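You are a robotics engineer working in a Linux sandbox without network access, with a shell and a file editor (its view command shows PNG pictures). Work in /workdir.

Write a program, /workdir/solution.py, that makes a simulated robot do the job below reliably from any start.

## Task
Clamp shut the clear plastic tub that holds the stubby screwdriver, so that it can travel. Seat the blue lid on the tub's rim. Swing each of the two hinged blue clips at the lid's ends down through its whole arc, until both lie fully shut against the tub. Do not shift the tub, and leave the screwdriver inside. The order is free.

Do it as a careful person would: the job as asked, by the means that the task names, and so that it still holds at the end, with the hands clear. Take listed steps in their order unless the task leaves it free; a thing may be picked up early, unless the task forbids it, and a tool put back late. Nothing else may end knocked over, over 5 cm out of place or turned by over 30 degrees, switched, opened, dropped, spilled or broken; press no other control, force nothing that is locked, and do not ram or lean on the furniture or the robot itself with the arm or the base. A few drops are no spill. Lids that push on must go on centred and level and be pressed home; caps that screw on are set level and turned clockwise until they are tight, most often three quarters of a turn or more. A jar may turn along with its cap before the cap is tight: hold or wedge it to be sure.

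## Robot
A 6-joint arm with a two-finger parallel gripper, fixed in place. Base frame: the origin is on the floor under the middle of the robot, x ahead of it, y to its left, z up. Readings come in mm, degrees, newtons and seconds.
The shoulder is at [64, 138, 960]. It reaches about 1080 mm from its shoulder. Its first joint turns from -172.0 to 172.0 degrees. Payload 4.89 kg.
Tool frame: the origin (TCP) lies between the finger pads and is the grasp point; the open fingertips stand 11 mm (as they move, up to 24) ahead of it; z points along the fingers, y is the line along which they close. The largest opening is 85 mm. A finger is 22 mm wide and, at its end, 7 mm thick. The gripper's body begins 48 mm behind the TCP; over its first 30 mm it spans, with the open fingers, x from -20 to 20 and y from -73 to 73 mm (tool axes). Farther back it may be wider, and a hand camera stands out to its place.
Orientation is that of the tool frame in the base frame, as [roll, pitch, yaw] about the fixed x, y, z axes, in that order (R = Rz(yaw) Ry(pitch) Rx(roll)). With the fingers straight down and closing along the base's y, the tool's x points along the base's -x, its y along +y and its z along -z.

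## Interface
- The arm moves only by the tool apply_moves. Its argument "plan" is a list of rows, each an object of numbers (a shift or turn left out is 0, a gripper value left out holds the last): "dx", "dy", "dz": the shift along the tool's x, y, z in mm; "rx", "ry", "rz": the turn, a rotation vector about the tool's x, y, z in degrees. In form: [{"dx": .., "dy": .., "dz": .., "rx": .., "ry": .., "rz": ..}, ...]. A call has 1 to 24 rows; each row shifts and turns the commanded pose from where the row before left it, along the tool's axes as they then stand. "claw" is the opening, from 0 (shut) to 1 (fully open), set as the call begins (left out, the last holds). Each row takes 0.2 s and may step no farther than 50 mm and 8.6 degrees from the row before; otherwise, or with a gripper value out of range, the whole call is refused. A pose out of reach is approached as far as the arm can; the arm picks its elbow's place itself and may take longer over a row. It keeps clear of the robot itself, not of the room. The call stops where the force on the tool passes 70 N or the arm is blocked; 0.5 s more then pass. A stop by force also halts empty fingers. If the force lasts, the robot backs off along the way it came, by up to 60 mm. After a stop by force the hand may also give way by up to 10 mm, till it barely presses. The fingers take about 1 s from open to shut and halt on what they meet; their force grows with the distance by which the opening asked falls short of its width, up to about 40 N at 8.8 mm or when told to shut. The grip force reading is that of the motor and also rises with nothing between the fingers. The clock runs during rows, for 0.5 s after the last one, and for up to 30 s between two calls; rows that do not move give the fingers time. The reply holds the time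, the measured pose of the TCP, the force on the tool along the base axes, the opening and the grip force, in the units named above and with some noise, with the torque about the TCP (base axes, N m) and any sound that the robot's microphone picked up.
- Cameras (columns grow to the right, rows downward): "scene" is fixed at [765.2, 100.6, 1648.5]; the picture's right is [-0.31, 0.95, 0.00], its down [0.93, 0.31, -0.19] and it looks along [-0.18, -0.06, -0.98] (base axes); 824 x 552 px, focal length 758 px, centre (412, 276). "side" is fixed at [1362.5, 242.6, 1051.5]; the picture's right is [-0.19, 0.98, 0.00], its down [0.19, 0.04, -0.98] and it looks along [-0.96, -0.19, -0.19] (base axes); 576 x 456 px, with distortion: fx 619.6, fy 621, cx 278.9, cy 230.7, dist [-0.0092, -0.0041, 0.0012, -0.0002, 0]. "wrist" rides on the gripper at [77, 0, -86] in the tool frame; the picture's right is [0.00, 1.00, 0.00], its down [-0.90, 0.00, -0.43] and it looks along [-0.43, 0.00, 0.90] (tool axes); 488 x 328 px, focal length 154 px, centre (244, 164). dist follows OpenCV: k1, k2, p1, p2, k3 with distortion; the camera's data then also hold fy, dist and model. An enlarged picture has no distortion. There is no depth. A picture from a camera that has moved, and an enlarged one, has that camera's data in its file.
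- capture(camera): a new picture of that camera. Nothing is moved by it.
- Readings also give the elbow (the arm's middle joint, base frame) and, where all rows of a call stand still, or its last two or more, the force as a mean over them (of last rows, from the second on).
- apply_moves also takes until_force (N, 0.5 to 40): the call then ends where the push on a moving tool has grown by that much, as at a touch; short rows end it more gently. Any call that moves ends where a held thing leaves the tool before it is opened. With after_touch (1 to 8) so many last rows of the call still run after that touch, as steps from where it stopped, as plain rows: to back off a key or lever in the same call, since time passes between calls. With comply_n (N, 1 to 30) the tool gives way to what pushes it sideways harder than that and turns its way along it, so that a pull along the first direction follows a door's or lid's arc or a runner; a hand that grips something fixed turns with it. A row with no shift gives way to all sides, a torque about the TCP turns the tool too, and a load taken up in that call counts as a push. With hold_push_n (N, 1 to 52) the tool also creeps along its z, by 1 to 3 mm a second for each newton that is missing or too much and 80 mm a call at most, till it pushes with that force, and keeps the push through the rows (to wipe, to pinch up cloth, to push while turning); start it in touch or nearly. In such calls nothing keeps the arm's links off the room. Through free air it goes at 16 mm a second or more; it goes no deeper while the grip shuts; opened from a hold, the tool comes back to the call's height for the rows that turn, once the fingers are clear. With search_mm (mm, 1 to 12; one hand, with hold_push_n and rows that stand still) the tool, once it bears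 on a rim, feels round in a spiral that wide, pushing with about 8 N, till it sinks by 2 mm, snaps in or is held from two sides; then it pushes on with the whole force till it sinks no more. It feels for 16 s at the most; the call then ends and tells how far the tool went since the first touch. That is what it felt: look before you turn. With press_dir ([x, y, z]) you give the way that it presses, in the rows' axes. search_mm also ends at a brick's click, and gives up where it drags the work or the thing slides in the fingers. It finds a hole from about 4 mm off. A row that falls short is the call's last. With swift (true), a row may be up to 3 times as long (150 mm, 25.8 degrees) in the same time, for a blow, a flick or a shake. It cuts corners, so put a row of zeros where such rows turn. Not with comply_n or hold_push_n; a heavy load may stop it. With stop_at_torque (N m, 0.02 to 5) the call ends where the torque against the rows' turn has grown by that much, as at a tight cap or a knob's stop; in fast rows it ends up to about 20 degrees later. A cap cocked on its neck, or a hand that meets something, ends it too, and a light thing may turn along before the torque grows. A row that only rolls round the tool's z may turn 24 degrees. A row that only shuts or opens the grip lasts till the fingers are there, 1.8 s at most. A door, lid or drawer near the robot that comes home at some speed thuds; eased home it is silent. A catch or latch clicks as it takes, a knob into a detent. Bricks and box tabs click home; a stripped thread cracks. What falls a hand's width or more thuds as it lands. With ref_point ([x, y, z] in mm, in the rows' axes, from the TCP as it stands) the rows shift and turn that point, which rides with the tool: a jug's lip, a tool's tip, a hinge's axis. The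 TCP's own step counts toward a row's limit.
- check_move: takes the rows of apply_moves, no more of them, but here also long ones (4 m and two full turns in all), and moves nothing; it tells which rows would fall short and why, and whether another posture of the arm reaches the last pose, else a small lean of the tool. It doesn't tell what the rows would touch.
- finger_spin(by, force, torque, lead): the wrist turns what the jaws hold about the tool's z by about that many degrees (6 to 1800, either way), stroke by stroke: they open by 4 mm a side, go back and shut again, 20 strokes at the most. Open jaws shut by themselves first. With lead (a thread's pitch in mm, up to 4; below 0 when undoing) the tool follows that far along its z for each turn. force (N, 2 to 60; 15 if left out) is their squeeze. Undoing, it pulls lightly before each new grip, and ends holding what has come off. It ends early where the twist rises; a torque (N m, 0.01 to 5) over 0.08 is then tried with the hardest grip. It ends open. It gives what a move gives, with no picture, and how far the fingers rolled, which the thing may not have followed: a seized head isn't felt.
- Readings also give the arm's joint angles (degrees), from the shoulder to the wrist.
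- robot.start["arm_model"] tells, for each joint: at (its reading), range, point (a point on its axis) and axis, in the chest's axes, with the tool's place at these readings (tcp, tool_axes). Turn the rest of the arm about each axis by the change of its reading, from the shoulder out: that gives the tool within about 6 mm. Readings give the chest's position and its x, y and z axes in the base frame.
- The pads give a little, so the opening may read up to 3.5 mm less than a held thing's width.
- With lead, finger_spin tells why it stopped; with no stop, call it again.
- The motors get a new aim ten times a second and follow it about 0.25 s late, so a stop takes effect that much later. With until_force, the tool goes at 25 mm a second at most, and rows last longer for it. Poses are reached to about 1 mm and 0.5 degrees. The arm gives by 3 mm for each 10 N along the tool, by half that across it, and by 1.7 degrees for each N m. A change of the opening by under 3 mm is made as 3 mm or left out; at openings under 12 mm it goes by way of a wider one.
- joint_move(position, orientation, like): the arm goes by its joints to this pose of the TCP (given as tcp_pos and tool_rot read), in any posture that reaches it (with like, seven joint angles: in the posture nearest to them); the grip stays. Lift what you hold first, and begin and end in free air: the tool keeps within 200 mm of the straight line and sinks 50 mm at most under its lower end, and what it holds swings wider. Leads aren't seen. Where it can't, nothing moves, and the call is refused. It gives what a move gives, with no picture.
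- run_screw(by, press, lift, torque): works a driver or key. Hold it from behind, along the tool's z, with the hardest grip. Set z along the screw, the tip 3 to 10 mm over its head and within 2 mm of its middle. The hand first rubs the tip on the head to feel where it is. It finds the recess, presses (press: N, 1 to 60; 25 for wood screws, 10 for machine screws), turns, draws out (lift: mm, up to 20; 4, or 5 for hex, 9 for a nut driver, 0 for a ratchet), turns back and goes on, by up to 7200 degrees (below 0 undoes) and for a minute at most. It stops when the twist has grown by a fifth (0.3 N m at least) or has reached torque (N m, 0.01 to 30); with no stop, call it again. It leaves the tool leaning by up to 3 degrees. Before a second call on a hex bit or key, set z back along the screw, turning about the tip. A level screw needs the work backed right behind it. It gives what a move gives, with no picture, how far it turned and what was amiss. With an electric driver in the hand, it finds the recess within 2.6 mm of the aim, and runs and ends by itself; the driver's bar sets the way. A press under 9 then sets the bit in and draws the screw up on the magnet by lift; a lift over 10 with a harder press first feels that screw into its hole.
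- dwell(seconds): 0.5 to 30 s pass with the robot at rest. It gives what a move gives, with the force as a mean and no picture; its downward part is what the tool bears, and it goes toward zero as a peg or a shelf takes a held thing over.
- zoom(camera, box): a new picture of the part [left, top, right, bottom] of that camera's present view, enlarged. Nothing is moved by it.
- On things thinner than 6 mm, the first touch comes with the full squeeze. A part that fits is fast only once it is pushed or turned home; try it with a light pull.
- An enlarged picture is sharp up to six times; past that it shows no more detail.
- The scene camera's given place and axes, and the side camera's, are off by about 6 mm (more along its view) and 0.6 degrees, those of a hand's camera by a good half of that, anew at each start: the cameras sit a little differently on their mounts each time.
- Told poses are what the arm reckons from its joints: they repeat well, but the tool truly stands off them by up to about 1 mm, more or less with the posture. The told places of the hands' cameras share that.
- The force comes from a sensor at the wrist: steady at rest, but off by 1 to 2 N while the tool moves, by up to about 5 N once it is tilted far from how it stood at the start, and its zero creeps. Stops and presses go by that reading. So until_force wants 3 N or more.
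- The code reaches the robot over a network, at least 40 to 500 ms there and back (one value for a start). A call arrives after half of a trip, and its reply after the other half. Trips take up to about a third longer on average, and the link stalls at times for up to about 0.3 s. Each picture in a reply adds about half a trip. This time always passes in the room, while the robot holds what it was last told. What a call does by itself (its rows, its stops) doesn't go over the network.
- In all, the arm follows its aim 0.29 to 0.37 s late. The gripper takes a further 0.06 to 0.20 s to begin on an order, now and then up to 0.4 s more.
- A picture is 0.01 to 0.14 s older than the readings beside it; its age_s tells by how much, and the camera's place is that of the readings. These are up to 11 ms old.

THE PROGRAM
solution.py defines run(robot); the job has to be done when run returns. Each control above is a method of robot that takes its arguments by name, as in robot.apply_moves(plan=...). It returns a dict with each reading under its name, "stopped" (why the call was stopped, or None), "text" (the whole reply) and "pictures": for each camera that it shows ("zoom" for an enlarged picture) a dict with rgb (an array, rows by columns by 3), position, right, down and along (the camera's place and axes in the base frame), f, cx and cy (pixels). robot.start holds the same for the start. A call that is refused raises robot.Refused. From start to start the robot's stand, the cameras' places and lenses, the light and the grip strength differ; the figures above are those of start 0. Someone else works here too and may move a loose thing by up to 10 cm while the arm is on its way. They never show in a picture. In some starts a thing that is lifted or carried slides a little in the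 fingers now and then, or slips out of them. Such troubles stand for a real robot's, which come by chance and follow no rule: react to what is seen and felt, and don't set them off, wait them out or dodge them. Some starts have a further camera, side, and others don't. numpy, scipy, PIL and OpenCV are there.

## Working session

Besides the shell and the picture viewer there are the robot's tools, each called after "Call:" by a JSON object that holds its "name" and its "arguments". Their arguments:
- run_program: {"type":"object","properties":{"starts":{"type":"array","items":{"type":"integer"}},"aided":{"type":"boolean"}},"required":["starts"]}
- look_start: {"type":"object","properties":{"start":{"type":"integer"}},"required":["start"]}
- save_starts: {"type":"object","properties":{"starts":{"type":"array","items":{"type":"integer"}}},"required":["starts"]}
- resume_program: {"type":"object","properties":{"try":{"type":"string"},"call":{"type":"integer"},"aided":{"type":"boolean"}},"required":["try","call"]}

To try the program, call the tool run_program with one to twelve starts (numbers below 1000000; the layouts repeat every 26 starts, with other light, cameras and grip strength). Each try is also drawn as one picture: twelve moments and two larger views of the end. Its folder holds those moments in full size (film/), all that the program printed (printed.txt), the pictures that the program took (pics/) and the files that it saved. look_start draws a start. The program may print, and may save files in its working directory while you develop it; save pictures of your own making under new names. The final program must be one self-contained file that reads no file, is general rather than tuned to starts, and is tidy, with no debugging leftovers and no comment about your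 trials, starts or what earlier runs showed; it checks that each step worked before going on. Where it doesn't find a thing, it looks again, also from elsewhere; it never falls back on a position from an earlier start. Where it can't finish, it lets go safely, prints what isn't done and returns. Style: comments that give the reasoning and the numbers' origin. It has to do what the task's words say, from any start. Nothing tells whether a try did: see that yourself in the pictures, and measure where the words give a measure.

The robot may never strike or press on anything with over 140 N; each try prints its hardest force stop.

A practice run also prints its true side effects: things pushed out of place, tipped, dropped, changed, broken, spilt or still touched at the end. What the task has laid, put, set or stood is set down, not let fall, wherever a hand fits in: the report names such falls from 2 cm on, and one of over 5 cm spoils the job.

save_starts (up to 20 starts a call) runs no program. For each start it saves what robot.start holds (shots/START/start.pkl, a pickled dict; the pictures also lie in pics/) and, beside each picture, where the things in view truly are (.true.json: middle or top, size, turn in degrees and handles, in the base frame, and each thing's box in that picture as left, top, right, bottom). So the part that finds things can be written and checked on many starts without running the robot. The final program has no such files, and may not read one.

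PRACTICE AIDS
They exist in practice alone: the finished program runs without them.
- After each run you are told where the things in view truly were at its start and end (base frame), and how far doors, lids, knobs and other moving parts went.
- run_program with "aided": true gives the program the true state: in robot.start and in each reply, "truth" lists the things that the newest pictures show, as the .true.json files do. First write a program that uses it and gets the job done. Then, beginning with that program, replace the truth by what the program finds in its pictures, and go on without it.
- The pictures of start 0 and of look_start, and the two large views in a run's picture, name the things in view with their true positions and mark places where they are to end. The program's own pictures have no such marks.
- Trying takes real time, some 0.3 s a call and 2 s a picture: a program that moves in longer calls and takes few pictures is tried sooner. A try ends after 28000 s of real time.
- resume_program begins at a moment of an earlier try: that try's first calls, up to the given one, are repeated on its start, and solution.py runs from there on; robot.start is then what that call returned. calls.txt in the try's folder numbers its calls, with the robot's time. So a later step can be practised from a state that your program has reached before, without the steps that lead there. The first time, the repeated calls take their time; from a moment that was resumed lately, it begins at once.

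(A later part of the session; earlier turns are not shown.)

Call:
{"name": "run_program", "arguments": {"starts": [43,44,45,46,47,48]}}

```text
start 43: the program ran to its end; ended at 163 s after 87 calls; force stops 0; side effects: none; picture: runs/020_start43/film.png
truly, at the start (base frame, mm): spares tub middle [770.0, 300.0, 790.0], turned -90.0 degrees; right lid clip middle [740.0, -45.0, 767.0], turned to 99.9 degrees (shut 0.0, open 100.0); left lid clip middle [740.0, 145.0, 767.0], turned to 99.9 degrees (shut 0.0, open 100.0); tub lid middle [740.0, 50.0, 763.0], turned -90.0 degrees; stubby screwdriver middle [770.0, 300.0, 778.0], turned -90.0 degrees
truly, at the end (base frame, mm): spares tub middle [799.0, 295.0, 790.0], turned -97.0 degrees; right lid clip middle [788.0, 211.0, 812.0], turned to 0.1 degrees (shut 0.0, open 100.0); left lid clip middle [810.0, 380.0, 812.0], turned to 0.2 degrees (shut 0.0, open 100.0); tub lid middle [799.0, 295.0, 819.0], turned -97.0 degrees; stubby screwdriver middle [799.0, 294.0, 778.0], turned -97.0 degrees; usb supply plug middle [980.0, 260.0, 783.0], turned -90.0 degrees; cell checker middle [1025.0, 375.0, 770.0], turned -78.0 degrees; servo tester mains plug middle [1035.0, 510.0, 785.0], turned -90.0 degrees; servo tester mains cord middle [994.0, 549.0, 770.0]; bench scale tare button middle [916.0, 616.0, 779.0], slid to -0.0 (shut 0.0, open 2.0); fireproof charging mat middle [1125.0, 395.0, 762.0], turned -90.0 degrees; third propeller nut middle [928.0, -56.0, 869.0], turned -90.0 degrees; third motor middle [928.0, -56.0, 834.0], turned to 0.0 degrees (shut 0.0, open 360.0); yellow note pad middle [1091.0, 104.0, 763.0], turned 73.0 degrees; notebook cover middle [1171.0, 262.0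, 773.0], turned to -0.0 degrees (shut 0.0, open 180.0); white notebook middle [1171.0, 262.0, 766.0], turned 4.0 degrees
truly, parts that move: right lid clip turns from 0 (shut) to 100 (open) degrees: 99.9 at the start, 0.1 to 99.9 on the way, 0.1 at the end; left lid clip turns from 0 (shut) to 100 (open) degrees: 99.9 at the start, 0.2 to 100 on the way, 0.2 at the end; third motor turns from 0 (shut) to 360 (open) degrees: 0 at the start, 0 to 0 on the way, 0 at the end; bench scale tare button slides from 0 (shut) to 2 (open) mm: -0 at the start, -0 to -0 on the way, -0 at the end; notebook cover turns from 0 (shut) to 180 (open) degrees: -0 at the start, -0 to -0 on the way, -0 at the end; fourth motor turns from 0 (shut) to 360 (open) degrees: 0 at the start, 0 to 0 on the way, 0 at the end; top drawer unit drawer slides from 0 (shut) to 455 (open) mm: 0 at the start, 0 to 0 on the way, 0 at the end; servo tester knob turns from 0 (shut) to 180 (open) degrees: 90 at the start, 90 to 90 on the way, 90 at the end
lid [768. -14.  53.] tub [799. 294.  83.]
The lid is seated and both clips are shut.

start 44: the program ran to its end; ended at 178 s after 87 calls; force stops 0; side effects: none; picture: runs/020_start44/film.png
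truly, at the start (base frame, mm): spares tub middle [770.0, 250.0, 790.0], turned -90.0 degrees; right lid clip middle [740.0, -95.0, 767.0], turned to 99.9 degrees (shut 0.0, open 100.0); left lid clip middle [740.0, 95.0, 767.0], turned to 99.9 degrees (shut 0.0, open 100.0); tub lid middle [740.0, 0.0, 763.0], turned -90.0 degrees; stubby screwdriver middle [770.0, 250.0, 778.0], turned -90.0 degrees
truly, at the end (base frame, mm): spares tub middle [815.0, 259.0, 790.0], turned -76.0 degrees; right lid clip middle [837.0, 176.0, 812.0], turned to 0.1 degrees (shut 0.0, open 100.0); left lid clip middle [795.0, 341.0, 812.0], turned to 0.2 degrees (shut 0.0, open 100.0); tub lid middle [816.0, 258.0, 819.0], turned -76.0 degrees; stubby screwdriver middle [815.0, 259.0, 778.0], turned -76.0 degrees; usb supply plug middle [980.0, 210.0, 783.0], turned -90.0 degrees; cell checker middle [1025.0, 325.0, 770.0], turned -78.0 degrees; servo tester mains plug middle [1035.0, 460.0, 785.0], turned -90.0 degrees; servo tester mains cord middle [994.0, 499.0, 770.0]; fireproof charging mat middle [1125.0, 345.0, 762.0], turned -90.0 degrees; third propeller nut middle [928.0, -106.0, 869.0], turned -90.0 degrees; servo tester knob middle [1130.0, 472.0, 786.0], turned to 90.0 degrees (shut 0.0, open 180.0); yellow note pad middle [1091.0, 54.0, 763.0], turned 73.0 degrees; notebook cover middle [1171.0, 212.0, 773.0], turned to -0.0 degrees (shut 0.0, open 180.0); white notebook middle [1171.0, 212.0, 766.0], turned 4.0 degrees; third motor middle [928.0, -106.0, 834.0], turned to 0.0 degrees (shut 0.0, open 360.0)
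truly, parts that move: right lid clip turns from 0 (shut) to 100 (open) degrees: 99.9 at the start, 0.1 to 100 on the way, 0.1 at the end; left lid clip turns from 0 (shut) to 100 (open) degrees: 99.9 at the start, 0.2 to 100 on the way, 0.2 at the end; third motor turns from 0 (shut) to 360 (open) degrees: 0 at the start, 0 to 0 on the way, 0 at the end; top drawer unit drawer slides from 0 (shut) to 455 (open) mm: 0 at the start, 0 to 0 on the way, 0 at the end; notebook cover turns from 0 (shut) to 180 (open) degrees: -0 at the start, -0 to -0 on the way, -0 at the end; servo tester knob turns from 0 (shut) to 180 (open) degrees: 90 at the start, 90 to 90 on the way, 90 at the end
lid [759. -45.  64.] tub [815. 258. -76.]
The lid is seated and both clips are shut.

start 45: the program ran to its end; ended at 157 s after 87 calls; force stops 0; side effects: none; picture: runs/020_start45/film.png
truly, at the start (base frame, mm): spares tub middle [770.0, 350.0, 790.0], turned -90.0 degrees; right lid clip middle [740.0, 5.0, 767.0], turned to 99.9 degrees (shut 0.0, open 100.0); left lid clip middle [740.0, 195.0, 767.0], turned to 99.9 degrees (shut 0.0, open 100.0); tub lid middle [740.0, 100.0, 763.0], turned -90.0 degrees; stubby screwdriver middle [770.0, 350.0, 778.0], turned -90.0 degrees
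truly, at the end (base frame, mm): spares tub middle [803.0, 346.0, 790.0], turned -95.0 degrees; right lid clip middle [796.0, 261.0, 812.0], turned to 0.1 degrees (shut 0.0, open 100.0); left lid clip middle [812.0, 431.0, 812.0], turned to 0.2 degrees (shut 0.0, open 100.0); tub lid middle [804.0, 346.0, 819.0], turned -95.0 degrees; stubby screwdriver middle [803.0, 346.0, 778.0], turned -95.0 degrees; usb supply plug middle [980.0, 310.0, 783.0], turned -90.0 degrees; cell checker middle [1025.0, 425.0, 770.0], turned -78.0 degrees; servo tester mains plug middle [1035.0, 560.0, 785.0], turned -90.0 degrees; servo tester mains cord middle [994.0, 599.0, 770.0]; fireproof charging mat middle [1125.0, 445.0, 762.0], turned -90.0 degrees; third propeller nut middle [928.0, -6.0, 869.0], turned -90.0 degrees; third motor middle [928.0, -6.0, 834.0], turned to 0.0 degrees (shut 0.0, open 360.0); yellow note pad middle [1091.0, 154.0, 763.0], turned 73.0 degrees; notebook cover middle [1171.0, 312.0, 773.0], turned to -0.0 degrees (shut 0.0, open 180.0); white notebook middle [1171.0, 312.0, 766.0], turned 4.0 degrees; servo tester middle [1130.0, 572.0, 771.0], turned -90.0 degrees
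truly, parts that move: right lid clip turns from 0 (shut) to 100 (open) degrees: 99.9 at the start, 0.1 to 100 on the way, 0.1 at the end; left lid clip turns from 0 (shut) to 100 (open) degrees: 99.9 at the start, 0.2 to 100 on the way, 0.2 at the end; third motor turns from 0 (shut) to 360 (open) degrees: 0 at the start, 0 to 0 on the way, 0 at the end; notebook cover turns from 0 (shut) to 180 (open) degrees: -0 at the start, -0 to -0 on the way, -0 at the end; fourth motor turns from 0 (shut) to 360 (open) degrees: 0 at the start, 0 to 0 on the way, 0 at the end; top drawer unit drawer slides from 0 (shut) to 455 (open) mm: 0 at the start, 0 to 0 on the way, 0 at the end
lid [753.  87.  67.] tub [803. 346.  85.]
The lid is seated and both clips are shut.

start 46: the program ran to its end; ended at 155 s after 86 calls; force stops 0; side effects: none; picture: runs/020_start46/film.png
truly, at the start (base frame, mm): spares tub middle [770.0, 300.0, 790.0], turned -90.0 degrees; right lid clip middle [740.0, -45.0, 767.0], turned to 99.9 degrees (shut 0.0, open 100.0); left lid clip middle [740.0, 145.0, 767.0], turned to 99.9 degrees (shut 0.0, open 100.0); tub lid middle [740.0, 50.0, 763.0], turned -90.0 degrees; third propeller nut middle [928.0, -55.0, 869.0], turned -90.0 degrees; third motor middle [928.0, -55.0, 834.0], turned to 0.0 degrees (shut 0.0, open 360.0); stubby screwdriver middle [770.0, 300.0, 778.0], turned -90.0 degrees
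truly, at the end (base frame, mm): spares tub middle [809.0, 308.0, 790.0], turned -77.0 degrees; right lid clip middle [829.0, 225.0, 812.0], turned to 0.1 degrees (shut 0.0, open 100.0); left lid clip middle [790.0, 391.0, 812.0], turned to 0.2 degrees (shut 0.0, open 100.0); tub lid middle [810.0, 308.0, 819.0], turned -77.0 degrees; stubby screwdriver middle [808.0, 309.0, 778.0], turned -77.0 degrees; usb supply plug middle [980.0, 260.0, 783.0], turned -90.0 degrees; cell checker middle [1025.0, 375.0, 770.0], turned -78.0 degrees; servo tester mains plug middle [1035.0, 510.0, 785.0], turned -90.0 degrees; servo tester mains cord middle [994.0, 549.0, 770.0]; fireproof charging mat middle [1125.0, 395.0, 762.0], turned -90.0 degrees; third propeller nut middle [928.0, -55.0, 869.0], turned -90.0 degrees; servo tester knob middle [1130.0, 522.0, 786.0], turned to 90.0 degrees (shut 0.0, open 180.0); yellow note pad middle [1091.0, 104.0, 763.0], turned 73.0 degrees; notebook cover middle [1171.0, 263.0, 773.0], turned to -0.0 degrees (shut 0.0, open 180.0); third motor middle [928.0, -55.0, 834.0], turned to 0.0 degrees (shut 0.0, open 360.0); white notebook middle [1171.0, 263.0, 766.0], turned 4.0 degrees
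truly, parts that move: right lid clip turns from 0 (shut) to 100 (open) degrees: 99.9 at the start, 0.1 to 99.9 on the way, 0.1 at the end; left lid clip turns from 0 (shut) to 100 (open) degrees: 99.9 at the start, 0.2 to 100 on the way, 0.2 at the end; third motor turns from 0 (shut) to 360 (open) degrees: 0 at the start, 0 to 0 on the way, 0 at the end; notebook cover turns from 0 (shut) to 180 (open) degrees: -0 at the start, -0 to -0 on the way, -0 at the end; top drawer unit drawer slides from 0 (shut) to 455 (open) mm: 0 at the start, 0 to 0 on the way, 0 at the end; servo tester knob turns from 0 (shut) to 180 (open) degrees: 90 at the start, 90 to 90 on the way, 90 at the end
shuffle: stopped in row 7: the held thing left the tool; the commanded pose is now the measured one
lid [761.  35.  60.] tub [808. 309. -77.]
The lid is seated and both clips are shut.

start 47: the program ran to its end; ended at 161 s after 93 calls; force stops 0; side effects: none; picture: runs/020_start47/film.png
truly, at the start (base frame, mm): spares tub middle [770.0, 300.0, 790.0], turned -90.0 degrees; right lid clip middle [740.0, -45.0, 767.0], turned to 99.9 degrees (shut 0.0, open 100.0); left lid clip middle [740.0, 145.0, 767.0], turned to 99.9 degrees (shut 0.0, open 100.0); stubby screwdriver middle [770.0, 300.0, 778.0], turned -90.0 degrees
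truly, at the end (base frame, mm): spares tub middle [808.0, 298.0, 790.0], turned -93.0 degrees; right lid clip middle [805.0, 213.0, 812.0], turned to 0.1 degrees (shut 0.0, open 100.0); left lid clip middle [813.0, 383.0, 812.0], turned to 0.2 degrees (shut 0.0, open 100.0); tub lid middle [809.0, 298.0, 819.0], turned -93.0 degrees; stubby screwdriver middle [808.0, 298.0, 778.0], turned -93.0 degrees; usb supply plug middle [980.0, 260.0, 783.0], turned -90.0 degrees; cell checker middle [1025.0, 375.0, 770.0], turned -78.0 degrees; servo tester mains plug middle [1035.0, 510.0, 785.0], turned -90.0 degrees; servo tester mains cord middle [994.0, 549.0, 770.0]; fireproof charging mat middle [1125.0, 395.0, 762.0], turned -90.0 degrees; third propeller nut middle [928.0, -56.0, 869.0], turned -90.0 degrees; yellow note pad middle [1091.0, 104.0, 763.0], turned 73.0 degrees; third motor middle [928.0, -56.0, 834.0], turned to 0.0 degrees (shut 0.0, open 360.0); notebook cover middle [1171.0, 262.0, 773.0], turned to -0.0 degrees (shut 0.0, open 180.0); white notebook middle [1171.0, 262.0, 766.0], turned 4.0 degrees; servo tester middle [1130.0, 522.0, 771.0], turned -90.0 degrees
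truly, parts that move: right lid clip turns from 0 (shut) to 100 (open) degrees: 99.9 at the start, 0.1 to 100 on the way, 0.1 at the end; left lid clip turns from 0 (shut) to 100 (open) degrees: 99.9 at the start, 0.2 to 100 on the way, 0.2 at the end; third motor turns from 0 (shut) to 360 (open) degrees: 0 at the start, 0 to 0 on the way, 0 at the end; notebook cover turns from 0 (shut) to 180 (open) degrees: -0 at the start, -0 to -0 on the way, -0 at the end; fourth motor turns from 0 (shut) to 360 (open) degrees: 0 at the start, 0 to 0 on the way, 0 at the end; second motor turns from 0 (shut) to 360 (open) degrees: 0 at the start, 0 to 0 on the way, 0 at the end; top drawer unit drawer slides from 0 (shut) to 455 (open) mm: 0 at the start, 0 to 0 on the way, 0 at the end
lid [760.  16. 160.] tub [808. 298.  88.]
The lid is seated and both clips are shut.

start 48: the program ran to its end; ended at 178 s after 103 calls; force stops 0; side effects: none; picture: runs/020_start48/film.png
truly, at the start (base frame, mm): spares tub middle [770.0, 300.0, 790.0], turned -90.0 degrees; right lid clip middle [740.0, -45.0, 767.0], turned to 99.9 degrees (shut 0.0, open 100.0); left lid clip middle [740.0, 145.0, 767.0], turned to 99.9 degrees (shut 0.0, open 100.0); stubby screwdriver middle [770.0, 300.0, 778.0], turned -90.0 degrees
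truly, at the end (base frame, mm): spares tub middle [798.0, 303.0, 790.0], turned -84.0 degrees; right lid clip middle [807.0, 218.0, 812.0], turned to 0.1 degrees (shut 0.0, open 100.0); left lid clip middle [789.0, 387.0, 812.0], turned to 0.2 degrees (shut 0.0, open 100.0); tub lid middle [798.0, 302.0, 819.0], turned -84.0 degrees; stubby screwdriver middle [798.0, 303.0, 778.0], turned -84.0 degrees; usb supply plug middle [980.0, 260.0, 783.0], turned -90.0 degrees; cell checker middle [1025.0, 375.0, 770.0], turned -78.0 degrees; servo tester mains plug middle [1035.0, 510.0, 785.0], turned -90.0 degrees; servo tester mains cord middle [994.0, 549.0, 770.0]; fireproof charging mat middle [1125.0, 395.0, 762.0], turned -90.0 degrees; third propeller nut middle [928.0, -56.0, 869.0], turned -90.0 degrees; third motor middle [928.0, -56.0, 834.0], turned to 0.0 degrees (shut 0.0, open 360.0); yellow note pad middle [1091.0, 104.0, 763.0], turned 73.0 degrees; servo tester knob middle [1130.0, 522.0, 786.0], turned to 90.0 degrees (shut 0.0, open 180.0); notebook cover middle [1171.0, 262.0, 773.0], turned to -0.0 degrees (shut 0.0, open 180.0); white notebook middle [1171.0, 262.0, 766.0], turned 4.0 degrees
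truly, parts that move: right lid clip turns from 0 (shut) to 100 (open) degrees: 99.9 at the start, 0.1 to 100 on the way, 0.1 at the end; left lid clip turns from 0 (shut) to 100 (open) degrees: 99.9 at the start, 0.2 to 100 on the way, 0.2 at the end; third motor turns from 0 (shut) to 360 (open) degrees: 0 at the start, 0 to 0 on the way, 0 at the end; fourth motor turns from 0 (shut) to 360 (open) degrees: 0 at the start, 0 to 0 on the way, 0 at the end; top drawer unit drawer slides from 0 (shut) to 455 (open) mm: 0 at the start, 0 to 0 on the way, 0 at the end; notebook cover turns from 0 (shut) to 180 (open) degrees: -0 at the start, -0 to -0 on the way, -0 at the end; servo tester knob turns from 0 (shut) to 180 (open) degrees: 90 at the start, 90 to 90 on the way, 90 at the end
lid [754.   5.  73.] tub [797. 304. -85.]
Setback: stopped in row 8: the held thing left the tool; the commanded pose is now the measured one
lid [752.   1.  69.] tub [797. 304. -85.]
The lid is seated and both clips are shut.
```

```bash
cd /workdir; wc -l dev/main.py; sed -n 1,400p dev/main.py
```

```text
783 dev/main.py
"""Put the blue lid on the clear tub and swing both of its clips shut.

The lid is wider than the gripper opens, so it is carried by one of its clips:
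the clip's open detent is stiff enough to hold the lid nearly level. The plug
under the lid has only about 1 mm of play in the tub, so the wrist camera is
first calibrated on the lid, and then measures both the tub and the lid in hand.

Poses are 4 x 4 matrices in the base frame, in mm; angles are in degrees.
  lid:  origin in the middle of its top, x towards a clip, z up
  tub:  origin in the middle of its mouth, x towards an end, z up
  hand: the tool frame turned over, so that z is up and the camera is on the -x side
"""
from collections import namedtuple
from itertools import chain

import cv2
import numpy as np
from scipy.ndimage import gaussian_filter1d, map_coordinates
from scipy.optimize import least_squares
from scipy.spatial.transform import Rotation

# The parts, measured in enlarged pictures.
LID_HALF = (84.0, 46.0)
LID_HEIGHT = 7.0            # a 3 mm plate on a 4 mm plug
PLATE = 3.0
HINGE = (85.5, -1.5)        # x and z of a clip's axis
CLIP_LENGTH = 20.0
CLIP_WIDTH = 44.0
CLIP_OPEN = 100.0           # 0 is shut, hanging straight down
TUB_HALF = (77.3, 42.2)
TUB_HEIGHT = 60.0

# The fingers. Their tips advance as they close.
FINGER_HALF = 11.0
FINGER_ROUND = 4.0          # radius of a fingertip's corners
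CLAW_ASTRIDE = 0.7          # 60 mm: 8 mm of room on each side of a clip
TIP_ASTRIDE = 19.2          # tips ahead of the TCP at that opening
TIP_SHUT = 24.0

# The pads take a clip by its sides, 2.5 mm clear of the plate's end. This height
# leaves the tips 1.5 mm above the bench once they have closed.
GRIP = (LID_HALF[0] + FINGER_HALF + 2.5, 0.0, 16.5)
LOOK_HEIGHT = 125.0         # from here the whole lid shows clear of the fingers
SURVEY_HEIGHT = 240.0       # from here the camera takes in half a metre to each side
CARRY_GAP = 24.0            # plug over rim: room for the lid to sag by 7 degrees more
MAX_YAW = 140.0             # leaves the last joint (175) room for the arm's own bearing
SHOULDER = (64.0, 138.0, 960.0)
ROW_TIME = 0.2
STEPS = ('seat the lid', 'shut the first clip', 'shut the second clip')


class Setback(Exception):
    """A step didn't work; the scene has to be looked at afresh."""


# ---------------------------------------------------------------- geometry

def pose(x=0.0, y=0.0, z=0.0, roll=0.0, pitch=0.0, yaw=0.0):
    matrix = np.eye(4)
    matrix[:3, :3] = Rotation.from_euler('xyz', [roll, pitch, yaw], degrees=True).as_matrix()
    matrix[:3, 3] = x, y, z
    return matrix


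def numbers(matrix):
    """The inverse of pose(): x, y, z, roll, pitch, yaw."""
    return np.r_[matrix[:3, 3], Rotation.from_matrix(matrix[:3, :3]).as_euler('xyz', degrees=True)]


def apply(matrix, points):
    return np.asarray(points, float) @ matrix[:3, :3].T + matrix[:3, 3]


def yaw_of(matrix):
    return numbers(matrix)[5]


def tilt_of(matrix):
    return np.degrees(np.arccos(np.clip(matrix[2, 2], -1, 1)))


def level(matrix, z):
    return pose(*matrix[:2, 3], z, yaw=yaw_of(matrix))


def both_ends(matrix):
    return [matrix, matrix @ pose(yaw=180)]


def end_towards(matrix, yaw):
    """Lid and tub are the same at both ends: take the frame nearest to this yaw."""
    usable = [end for end in both_ends(matrix) if abs(yaw_of(end)) <= MAX_YAW]
    return min(usable, key=lambda end: abs(yaw_of(end) - yaw))


def gap(one, other):
    """The distance between two poses as seen from above."""
    return np.linalg.norm((one - other)[:2, 3])


def within_reach(thing):
    """100 mm short of the arm's full stretch, since the hand has to point down."""
    return np.linalg.norm(thing[:3, 3] - SHOULDER) < 980


def corners(half_x, half_y, z=0.0):
    return np.array([[a * half_x, b * half_y, z] for a in (1, -1) for b in (1, -1)])


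def clip_point(angle, radius, lift):
    """x and z of a point `radius` along a clip at this angle and `lift` off its middle plane."""
    sin, cos = np.sin(np.radians(angle)), np.cos(np.radians(angle))
    return HINGE[0] + radius * sin + lift * cos, HINGE[1] - radius * cos + lift * sin


TURN_OVER = pose(pitch=180)
LID_WITH_CLIPS = corners(HINGE[0] + CLIP_LENGTH, LID_HALF[1])


# ---------------------------------------------------------------- vision

class View:
    """A distortion-free picture with its camera. `mount` corrects the camera's given pose."""

    def __init__(self, picture, mount=np.eye(4)):
        self.given = np.eye(4)
        axes = np.column_stack([picture[name] for name in ('right', 'down', 'along')])
        self.given[:3, :3] = Rotation.from_matrix(axes).as_matrix()
        self.given[:3, 3] = picture['position']
        self.mount = mount
        self.focal = picture['f']
        self.centre = np.array([picture['cx'], picture['cy']]) - 0.5
        rgb = cv2.GaussianBlur(picture['rgb'].astype(np.float32), (0, 0), 0.7)
        red, blue = rgb[..., 0], rgb[..., 2]
        self.size = np.array(red.shape[::-1])
        self.light = rgb.mean(axis=2)
        # Blue minus red mixes linearly in a blurred edge, so it places the lid's outline best.
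        self.blueness = (blue - red) / 100
        # Clear plastic makes the yellow wood paler; as a ratio, that ignores shadows.
        self.paleness = np.log((blue + 8) / (red + 8))
        # Wood and grey things stay under 0.25 in any light; the lid is over 0.5.
        self.is_blue = (self.paleness > 0.35) & (blue > rgb[..., 1])

    @property
    def camera(self):
        return self.given @ self.mount

    def project(self, points):
        seen = apply(np.linalg.inv(self.camera), points)
        return self.centre + self.focal * seen[..., :2] / np.maximum(seen[..., 2:], 1.0)

    def rays(self, pixels):
        flat = (np.asarray(pixels, float) - self.centre) / self.focal
        return np.column_stack([flat, np.ones(len(flat))]) @ self.camera[:3, :3].T


def sample(image, pixels):
    """Interpolated values, NaN outside the picture."""
    return map_coordinates(image.astype(np.float32, copy=False), [pixels[..., 1], pixels[..., 0]],
                           order=1, cval=np.nan)


Outline = namedtuple('Outline', 'points outward along channel min_step thickness')
Fit = namedtuple('Fit', 'pose support')


def outline(edges, channel, min_step, thickness):
    """Points 4 mm apart on edges (axis, distance, from, to, z), mirrored to all four quadrants."""
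    points, outward, along = [], [], []
    for axis, distance, start, stop, z in edges:
        for normal in (np.eye(3)[axis], -np.eye(3)[axis]):
            for tangent in (np.eye(3)[1 - axis], -np.eye(3)[1 - axis]):
                for run_length in np.arange(start + 2, stop, 4):
                    points.append(distance * normal + run_length * tangent + [0, 0, z])
                    outward.append(normal)
                    along.append(tangent)
    return Outline(np.array(points), np.array(outward), np.array(along), channel, min_step, thickness)


# The lid's rounded edge shows 0.5 mm under its top; clips and fingers hide the middle of its ends.
LID = outline([(1, LID_HALF[1], 0, 81, -0.5), (0, LID_HALF[0], 28, 44, -0.5)], 'blueness', 0.08, 2.0)
# Seen from above, each of these edges of the tub is paler on its inner side.
TUB = outline([(1, TUB_HALF[1], 0, 75, 0), (0, TUB_HALF[0], 28, 40, 0),                 # rim
               (0, 83.6, 0, 23, -3),                                                    # lugs
               (1, TUB_HALF[1], 0, 72, -58), (0, TUB_HALF[0], 0, 36, -58)],             # floor
              'paleness', 0.015, 0.0)


class Edges:
    """Where a picture shows an outline, sought within `reach` pixels of where it is expected."""

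    def __init__(self, view, shape, guess, reach):
        # On a side that faces the camera, the silhouette is the plate's lower edge.
        eye = apply(np.linalg.inv(guess), view.camera[:3, 3])
        facing = ((eye - shape.points) * shape.outward).sum(axis=1) > 0
        points = shape.points - np.outer(facing, [0, 0, shape.thickness])
        at = view.project(apply(guess, points))
        along = view.project(apply(guess, points + shape.along)) - at
        outward = view.project(apply(guess, points + shape.outward)) - at
        normal = along[:, ::-1] * [1, -1] / np.maximum(np.linalg.norm(along, axis=1, keepdims=True), 1e-9)
        normal *= np.sign((normal * outward).sum(axis=1))[:, None]

        offsets = np.arange(-reach - 2, reach + 2.1, 0.5)
        strip = (at[:, None, None] + offsets[:, None, None] * normal[:, None, None]
                 + np.linspace(-2, 2, 5)[:, None] * along[:, None, None])
        profile = sample(getattr(view, shape.channel), strip).mean(axis=2)
        fall = np.nan_to_num(-2 * gaussian_filter1d(profile, 1.2, axis=1, order=1, truncate=3))
        peak = fall[:, 4:-4].argmax(axis=1) + 4
        before, top, after = (fall[np.arange(len(peak)), peak + step] for step in (-1, 0, 1))
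        offset = offsets[peak] + 0.25 * (before - after) / np.minimum(before - 2 * top + after, -1e-9)

        in_picture = ((at > 6) & (at < view.size - 7)).all(axis=1)
        found = in_picture & (top > shape.min_step) & (top >= before) & (top >= after)
        at_end = shape.outward[:, 0] != 0
        self.view, self.at_end = view, at_end[found]
        self.expected = np.sum(in_picture & at_end), np.sum(in_picture & ~at_end)
        self.points, self.normal = points[found], normal[found]
        self.pixels = (at + offset[:, None] * normal)[found]

    def misses(self, guess):
        return ((self.view.project(apply(guess, self.points)) - self.pixels) * self.normal).sum(axis=1)

    def support(self, guess, pixels=1.0):
        """The share of the ends in view, or of the sides if less, that lies this near to an edge."""
        hits = np.abs(self.misses(guess)) < pixels
        # At the least, one end and 32 mm of each side should be in view.
        return min(np.sum(hits & self.at_end) / max(self.expected[0], 8),
                   np.sum(hits & ~self.at_end) / max(self.expected[1], 16))


def fit_outline(view, shape, guess, reaches, free=(0, 1, 2, 3, 4, 5)):
    """Pull a pose onto the picture's edges, changing only the `free` ones of its six numbers."""
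    free = list(free)
    for reach in reaches:
        edges = Edges(view, shape, guess, reach)
        if len(edges.points) < 20:
            return Fit(guess, 0.0)

        def moved(change, start=guess):
            full = np.zeros(6)
            full[free] = change
            return start @ pose(*full)

        # The faint pull towards no change only settles what the picture leaves open.
        change = least_squares(lambda c: np.r_[edges.misses(moved(c)), c / 20], np.zeros(len(free)),
                               loss='soft_l1', f_scale=reach / 8, max_nfev=30).x
        guess = moved(change)
    return Fit(guess, edges.support(guess))


def fit_mount(views, lid):
    """The wrist camera's true seat, from views of a lying lid between which only the wrist turned."""
    values = np.r_[np.zeros(6), numbers(lid)[[0, 1, 2, 5]]]

    def unpack(trial):
        for view in views:
            view.mount = pose(*trial[:6])
        return pose(*trial[6:9], yaw=trial[9])

    for reach in (20, 8, 3, 3):
        edges = [Edges(view, LID, unpack(values), reach) for view in views]

        def misses(trial):
            lying = unpack(trial)
            # The camera is said to be off by some 3 mm and 0.4 degrees.
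            return np.concatenate([e.misses(lying) for e in edges] + [trial[:3] / 3, trial[3:6] / 0.4])

        values = least_squares(misses, values, loss='soft_l1', f_scale=reach / 8, max_nfev=30).x
    lid = unpack(values)
    # The tool may stand up to 1 mm off its told pose, differently in each view: about 2 pixels.
    return views[0].mount, Fit(lid, min(e.support(lid, pixels=2.0) for e in edges))


def clip_angle(view, lid):
    """The angle of the clip at this end of the lid, from how far out the blue reaches."""
    angles = np.arange(-20.0, CLIP_OPEN + 1)
    x, z = clip_point(angles, CLIP_LENGTH, 1.0)
    tips = np.array([np.column_stack([x, np.full_like(x, y), z]) for y in np.linspace(-16, 16, 9)])
    profile = sample(view.blueness, view.project(apply(lid, tips))).mean(axis=0)
    if np.isnan(profile).any():
        return np.nan
    if shows_open_clip(view, lid):
        return CLIP_OPEN
    return angles[np.argmax(profile < (profile[0] + profile[-1]) / 2)]


def shows_open_clip(view, lid):
    x, z = clip_point(CLIP_OPEN, CLIP_LENGTH - 4, 1.0)
    spots = view.project(apply(lid, [[x, y, z] for y in np.linspace(-16, 16, 9)]))
    return np.nan_to_num(sample(view.is_blue, spots)).mean() > 0.6


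def find_lid(view, tub):
    """The pose of the blue patch that has the lid's outline, or None.

    An open clip tells the lid from other blue rectangles, unless it is on the tub.
    """
    def is_lid(lid):
        on_tub = tub is not None and np.linalg.norm((lid - tub)[:3, 3]) < 30
        return within_reach(lid) and (on_tub or any(shows_open_clip(view, end) for end in both_ends(lid)))

    mask = cv2.morphologyEx(view.is_blue.astype(np.uint8), cv2.MORPH_OPEN, np.ones((3, 3), np.uint8))
    contours = cv2.findContours(mask, cv2.RETR_EXTERNAL, cv2.CHAIN_APPROX_NONE)[0]
    guesses = []
    for contour in sorted(contours, key=cv2.contourArea, reverse=True)[:6]:
        rays = view.rays(contour[:, 0])
        if cv2.contourArea(contour) < 300 or rays[:, 2].max() > -0.2:
            continue
        # Lay the patch on a level plane 100 mm under the camera; the lid's size then gives its depth.
        flat = (rays[:, :2] * -100 / rays[:, 2:]).astype(np.float32)
        middle, sides, turn = cv2.minAreaRect(flat)
        if not 1.4 < max(sides) / min(sides) < 4.0:
            continue
        place = np.r_[middle, -100] * 2 * LID_HALF[1] / min(sides) + view.camera[:3, 3]
        guesses.append((pose(*place, yaw=turn + 90 * (sides[1] > sides[0])),
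                        max(6.0, np.sqrt(cv2.contourArea(contour)) / 6)))
    # A lid that has fallen may lean on the tub, so tilted guesses follow the level one.
    best = Fit(None, 0.6)
    for roll, pitch in ((0, 0), (0, 25), (0, -25), (35, 0), (-35, 0)):
        for guess, reach in guesses:
            fit = fit_outline(view, LID, guess @ pose(roll=roll, pitch=pitch), (reach, reach, reach / 2, 4, 3))
            if fit.support > best.support and is_lid(fit.pose):
                best = fit
        if best.support > 0.85:
            break
    return best.pose


def find_tub(view, bench, around, radius):
    """A rough pose of the tub, or None: a pale rectangle of its floor's size with a dark handle in it."""
    cell = 2.0
    steps = np.arange(-radius - 100, radius + 100 + cell, cell)
    x, y = np.meshgrid(steps + around[0], steps + around[1])
    pixels = view.project(np.dstack([x, y, np.full_like(x, bench)]))
    paleness = sample(view.paleness, pixels)
    light = sample(np.where(view.is_blue, np.nan, view.light), pixels)
    middle = (len(steps) - 1) / 2
    half_x, half_y = (int(round(half / cell)) for half in TUB_HALF)

    # The handle (55 x 35 mm) is far darker than what lies round it, and isn't blue.
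    known = np.isfinite(light).astype(np.float32)
    mean_light = cv2.blur(np.nan_to_num(light), (41, 41)) / np.maximum(cv2.blur(known, (41, 41)), 1e-3)
    dark = cv2.blur(np.nan_to_num(light, nan=255.0), (11, 11)) < 0.75 * mean_light
    near_handle = cv2.dilate(dark.astype(np.uint8), np.ones((51, 51), np.uint8))
    near_handle[cv2.blur(known, (41, 41)) < 0.8] = 0

    best, best_score = None, 0.05
    for yaw in np.arange(-90.0, 90.0, 3.0):
        turn = cv2.getRotationMatrix2D((middle, middle), yaw, 1.0)
        turned = cv2.warpAffine(paleness, turn, paleness.shape, borderValue=np.nan)
        sides = []
        for axis, half, length in ((1, half_x, (1, 2 * half_y - 5)), (0, half_y, (2 * half_x - 5, 1))):
            # The floor's step is 0.1 to 0.3; clipping keeps stronger edges from outweighing a missing side.
            step = np.clip(np.nan_to_num(np.roll(turned, -2, axis) - np.roll(turned, 2, axis)), -0.12, 0.12)
            step = cv2.blur(step, length)
            sides += [np.roll(step, half, axis), -np.roll(step, -half, axis)]
        score = (np.min(sides, axis=0) + np.mean(sides, axis=0)) / 2
        score *= cv2.warpAffine(near_handle, turn, paleness.shape, flags=cv2.INTER_NEAREST)
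        row, column = np.unravel_index(score.argmax(), score.shape)
        if score[row, column] > best_score:
            best_score = score[row, column]
            best = (pose(around[0], around[1], bench + TUB_HEIGHT, yaw=yaw)
                    @ pose((column - middle) * cell, (row - middle) * cell))
    return best


# ---------------------------------------------------------------- motion

class Hand:
    """Moves the hand to poses given in the base frame."""

    def __init__(self, robot):
        self.robot = robot
        self.reading = robot.start
        self.aim = self.pose

    @property
    def pose(self):
        return pose(*self.reading['tcp_pos'], *self.reading['tool_rot']) @ TURN_OVER

    @property
    def holds_clip(self):
        # The pads give, so the opening may read up to 3.5 mm short.
        return abs(self.reading['gripper_width'] - CLIP_WIDTH) < 4 and self.reading['grasp_force'] > 10

    def follow(self, poses, **options):
        """One row for each pose. True if a touch that was watched for ended the move."""
        rows, previous = [], self.aim
        for goal in poses:
            step = TURN_OVER @ np.linalg.inv(previous) @ goal @ TURN_OVER
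            turn = Rotation.from_matrix(step[:3, :3]).as_rotvec(degrees=True)
            rows.append(dict(zip(('dx', 'dy', 'dz', 'rx', 'ry', 'rz'), map(float, np.r_[step[:3, 3], turn]))))
            previous = goal
        self.reading = self.robot.apply_moves(plan=rows, **options)
        stopped = self.reading['stopped']
        error = np.linalg.inv(previous) @ self.pose
        if stopped or np.linalg.norm(error[:3, 3]) > 6:
            self.aim = self.pose
            if stopped and 'until_force' in options and 'force' in stopped:
                return True
```

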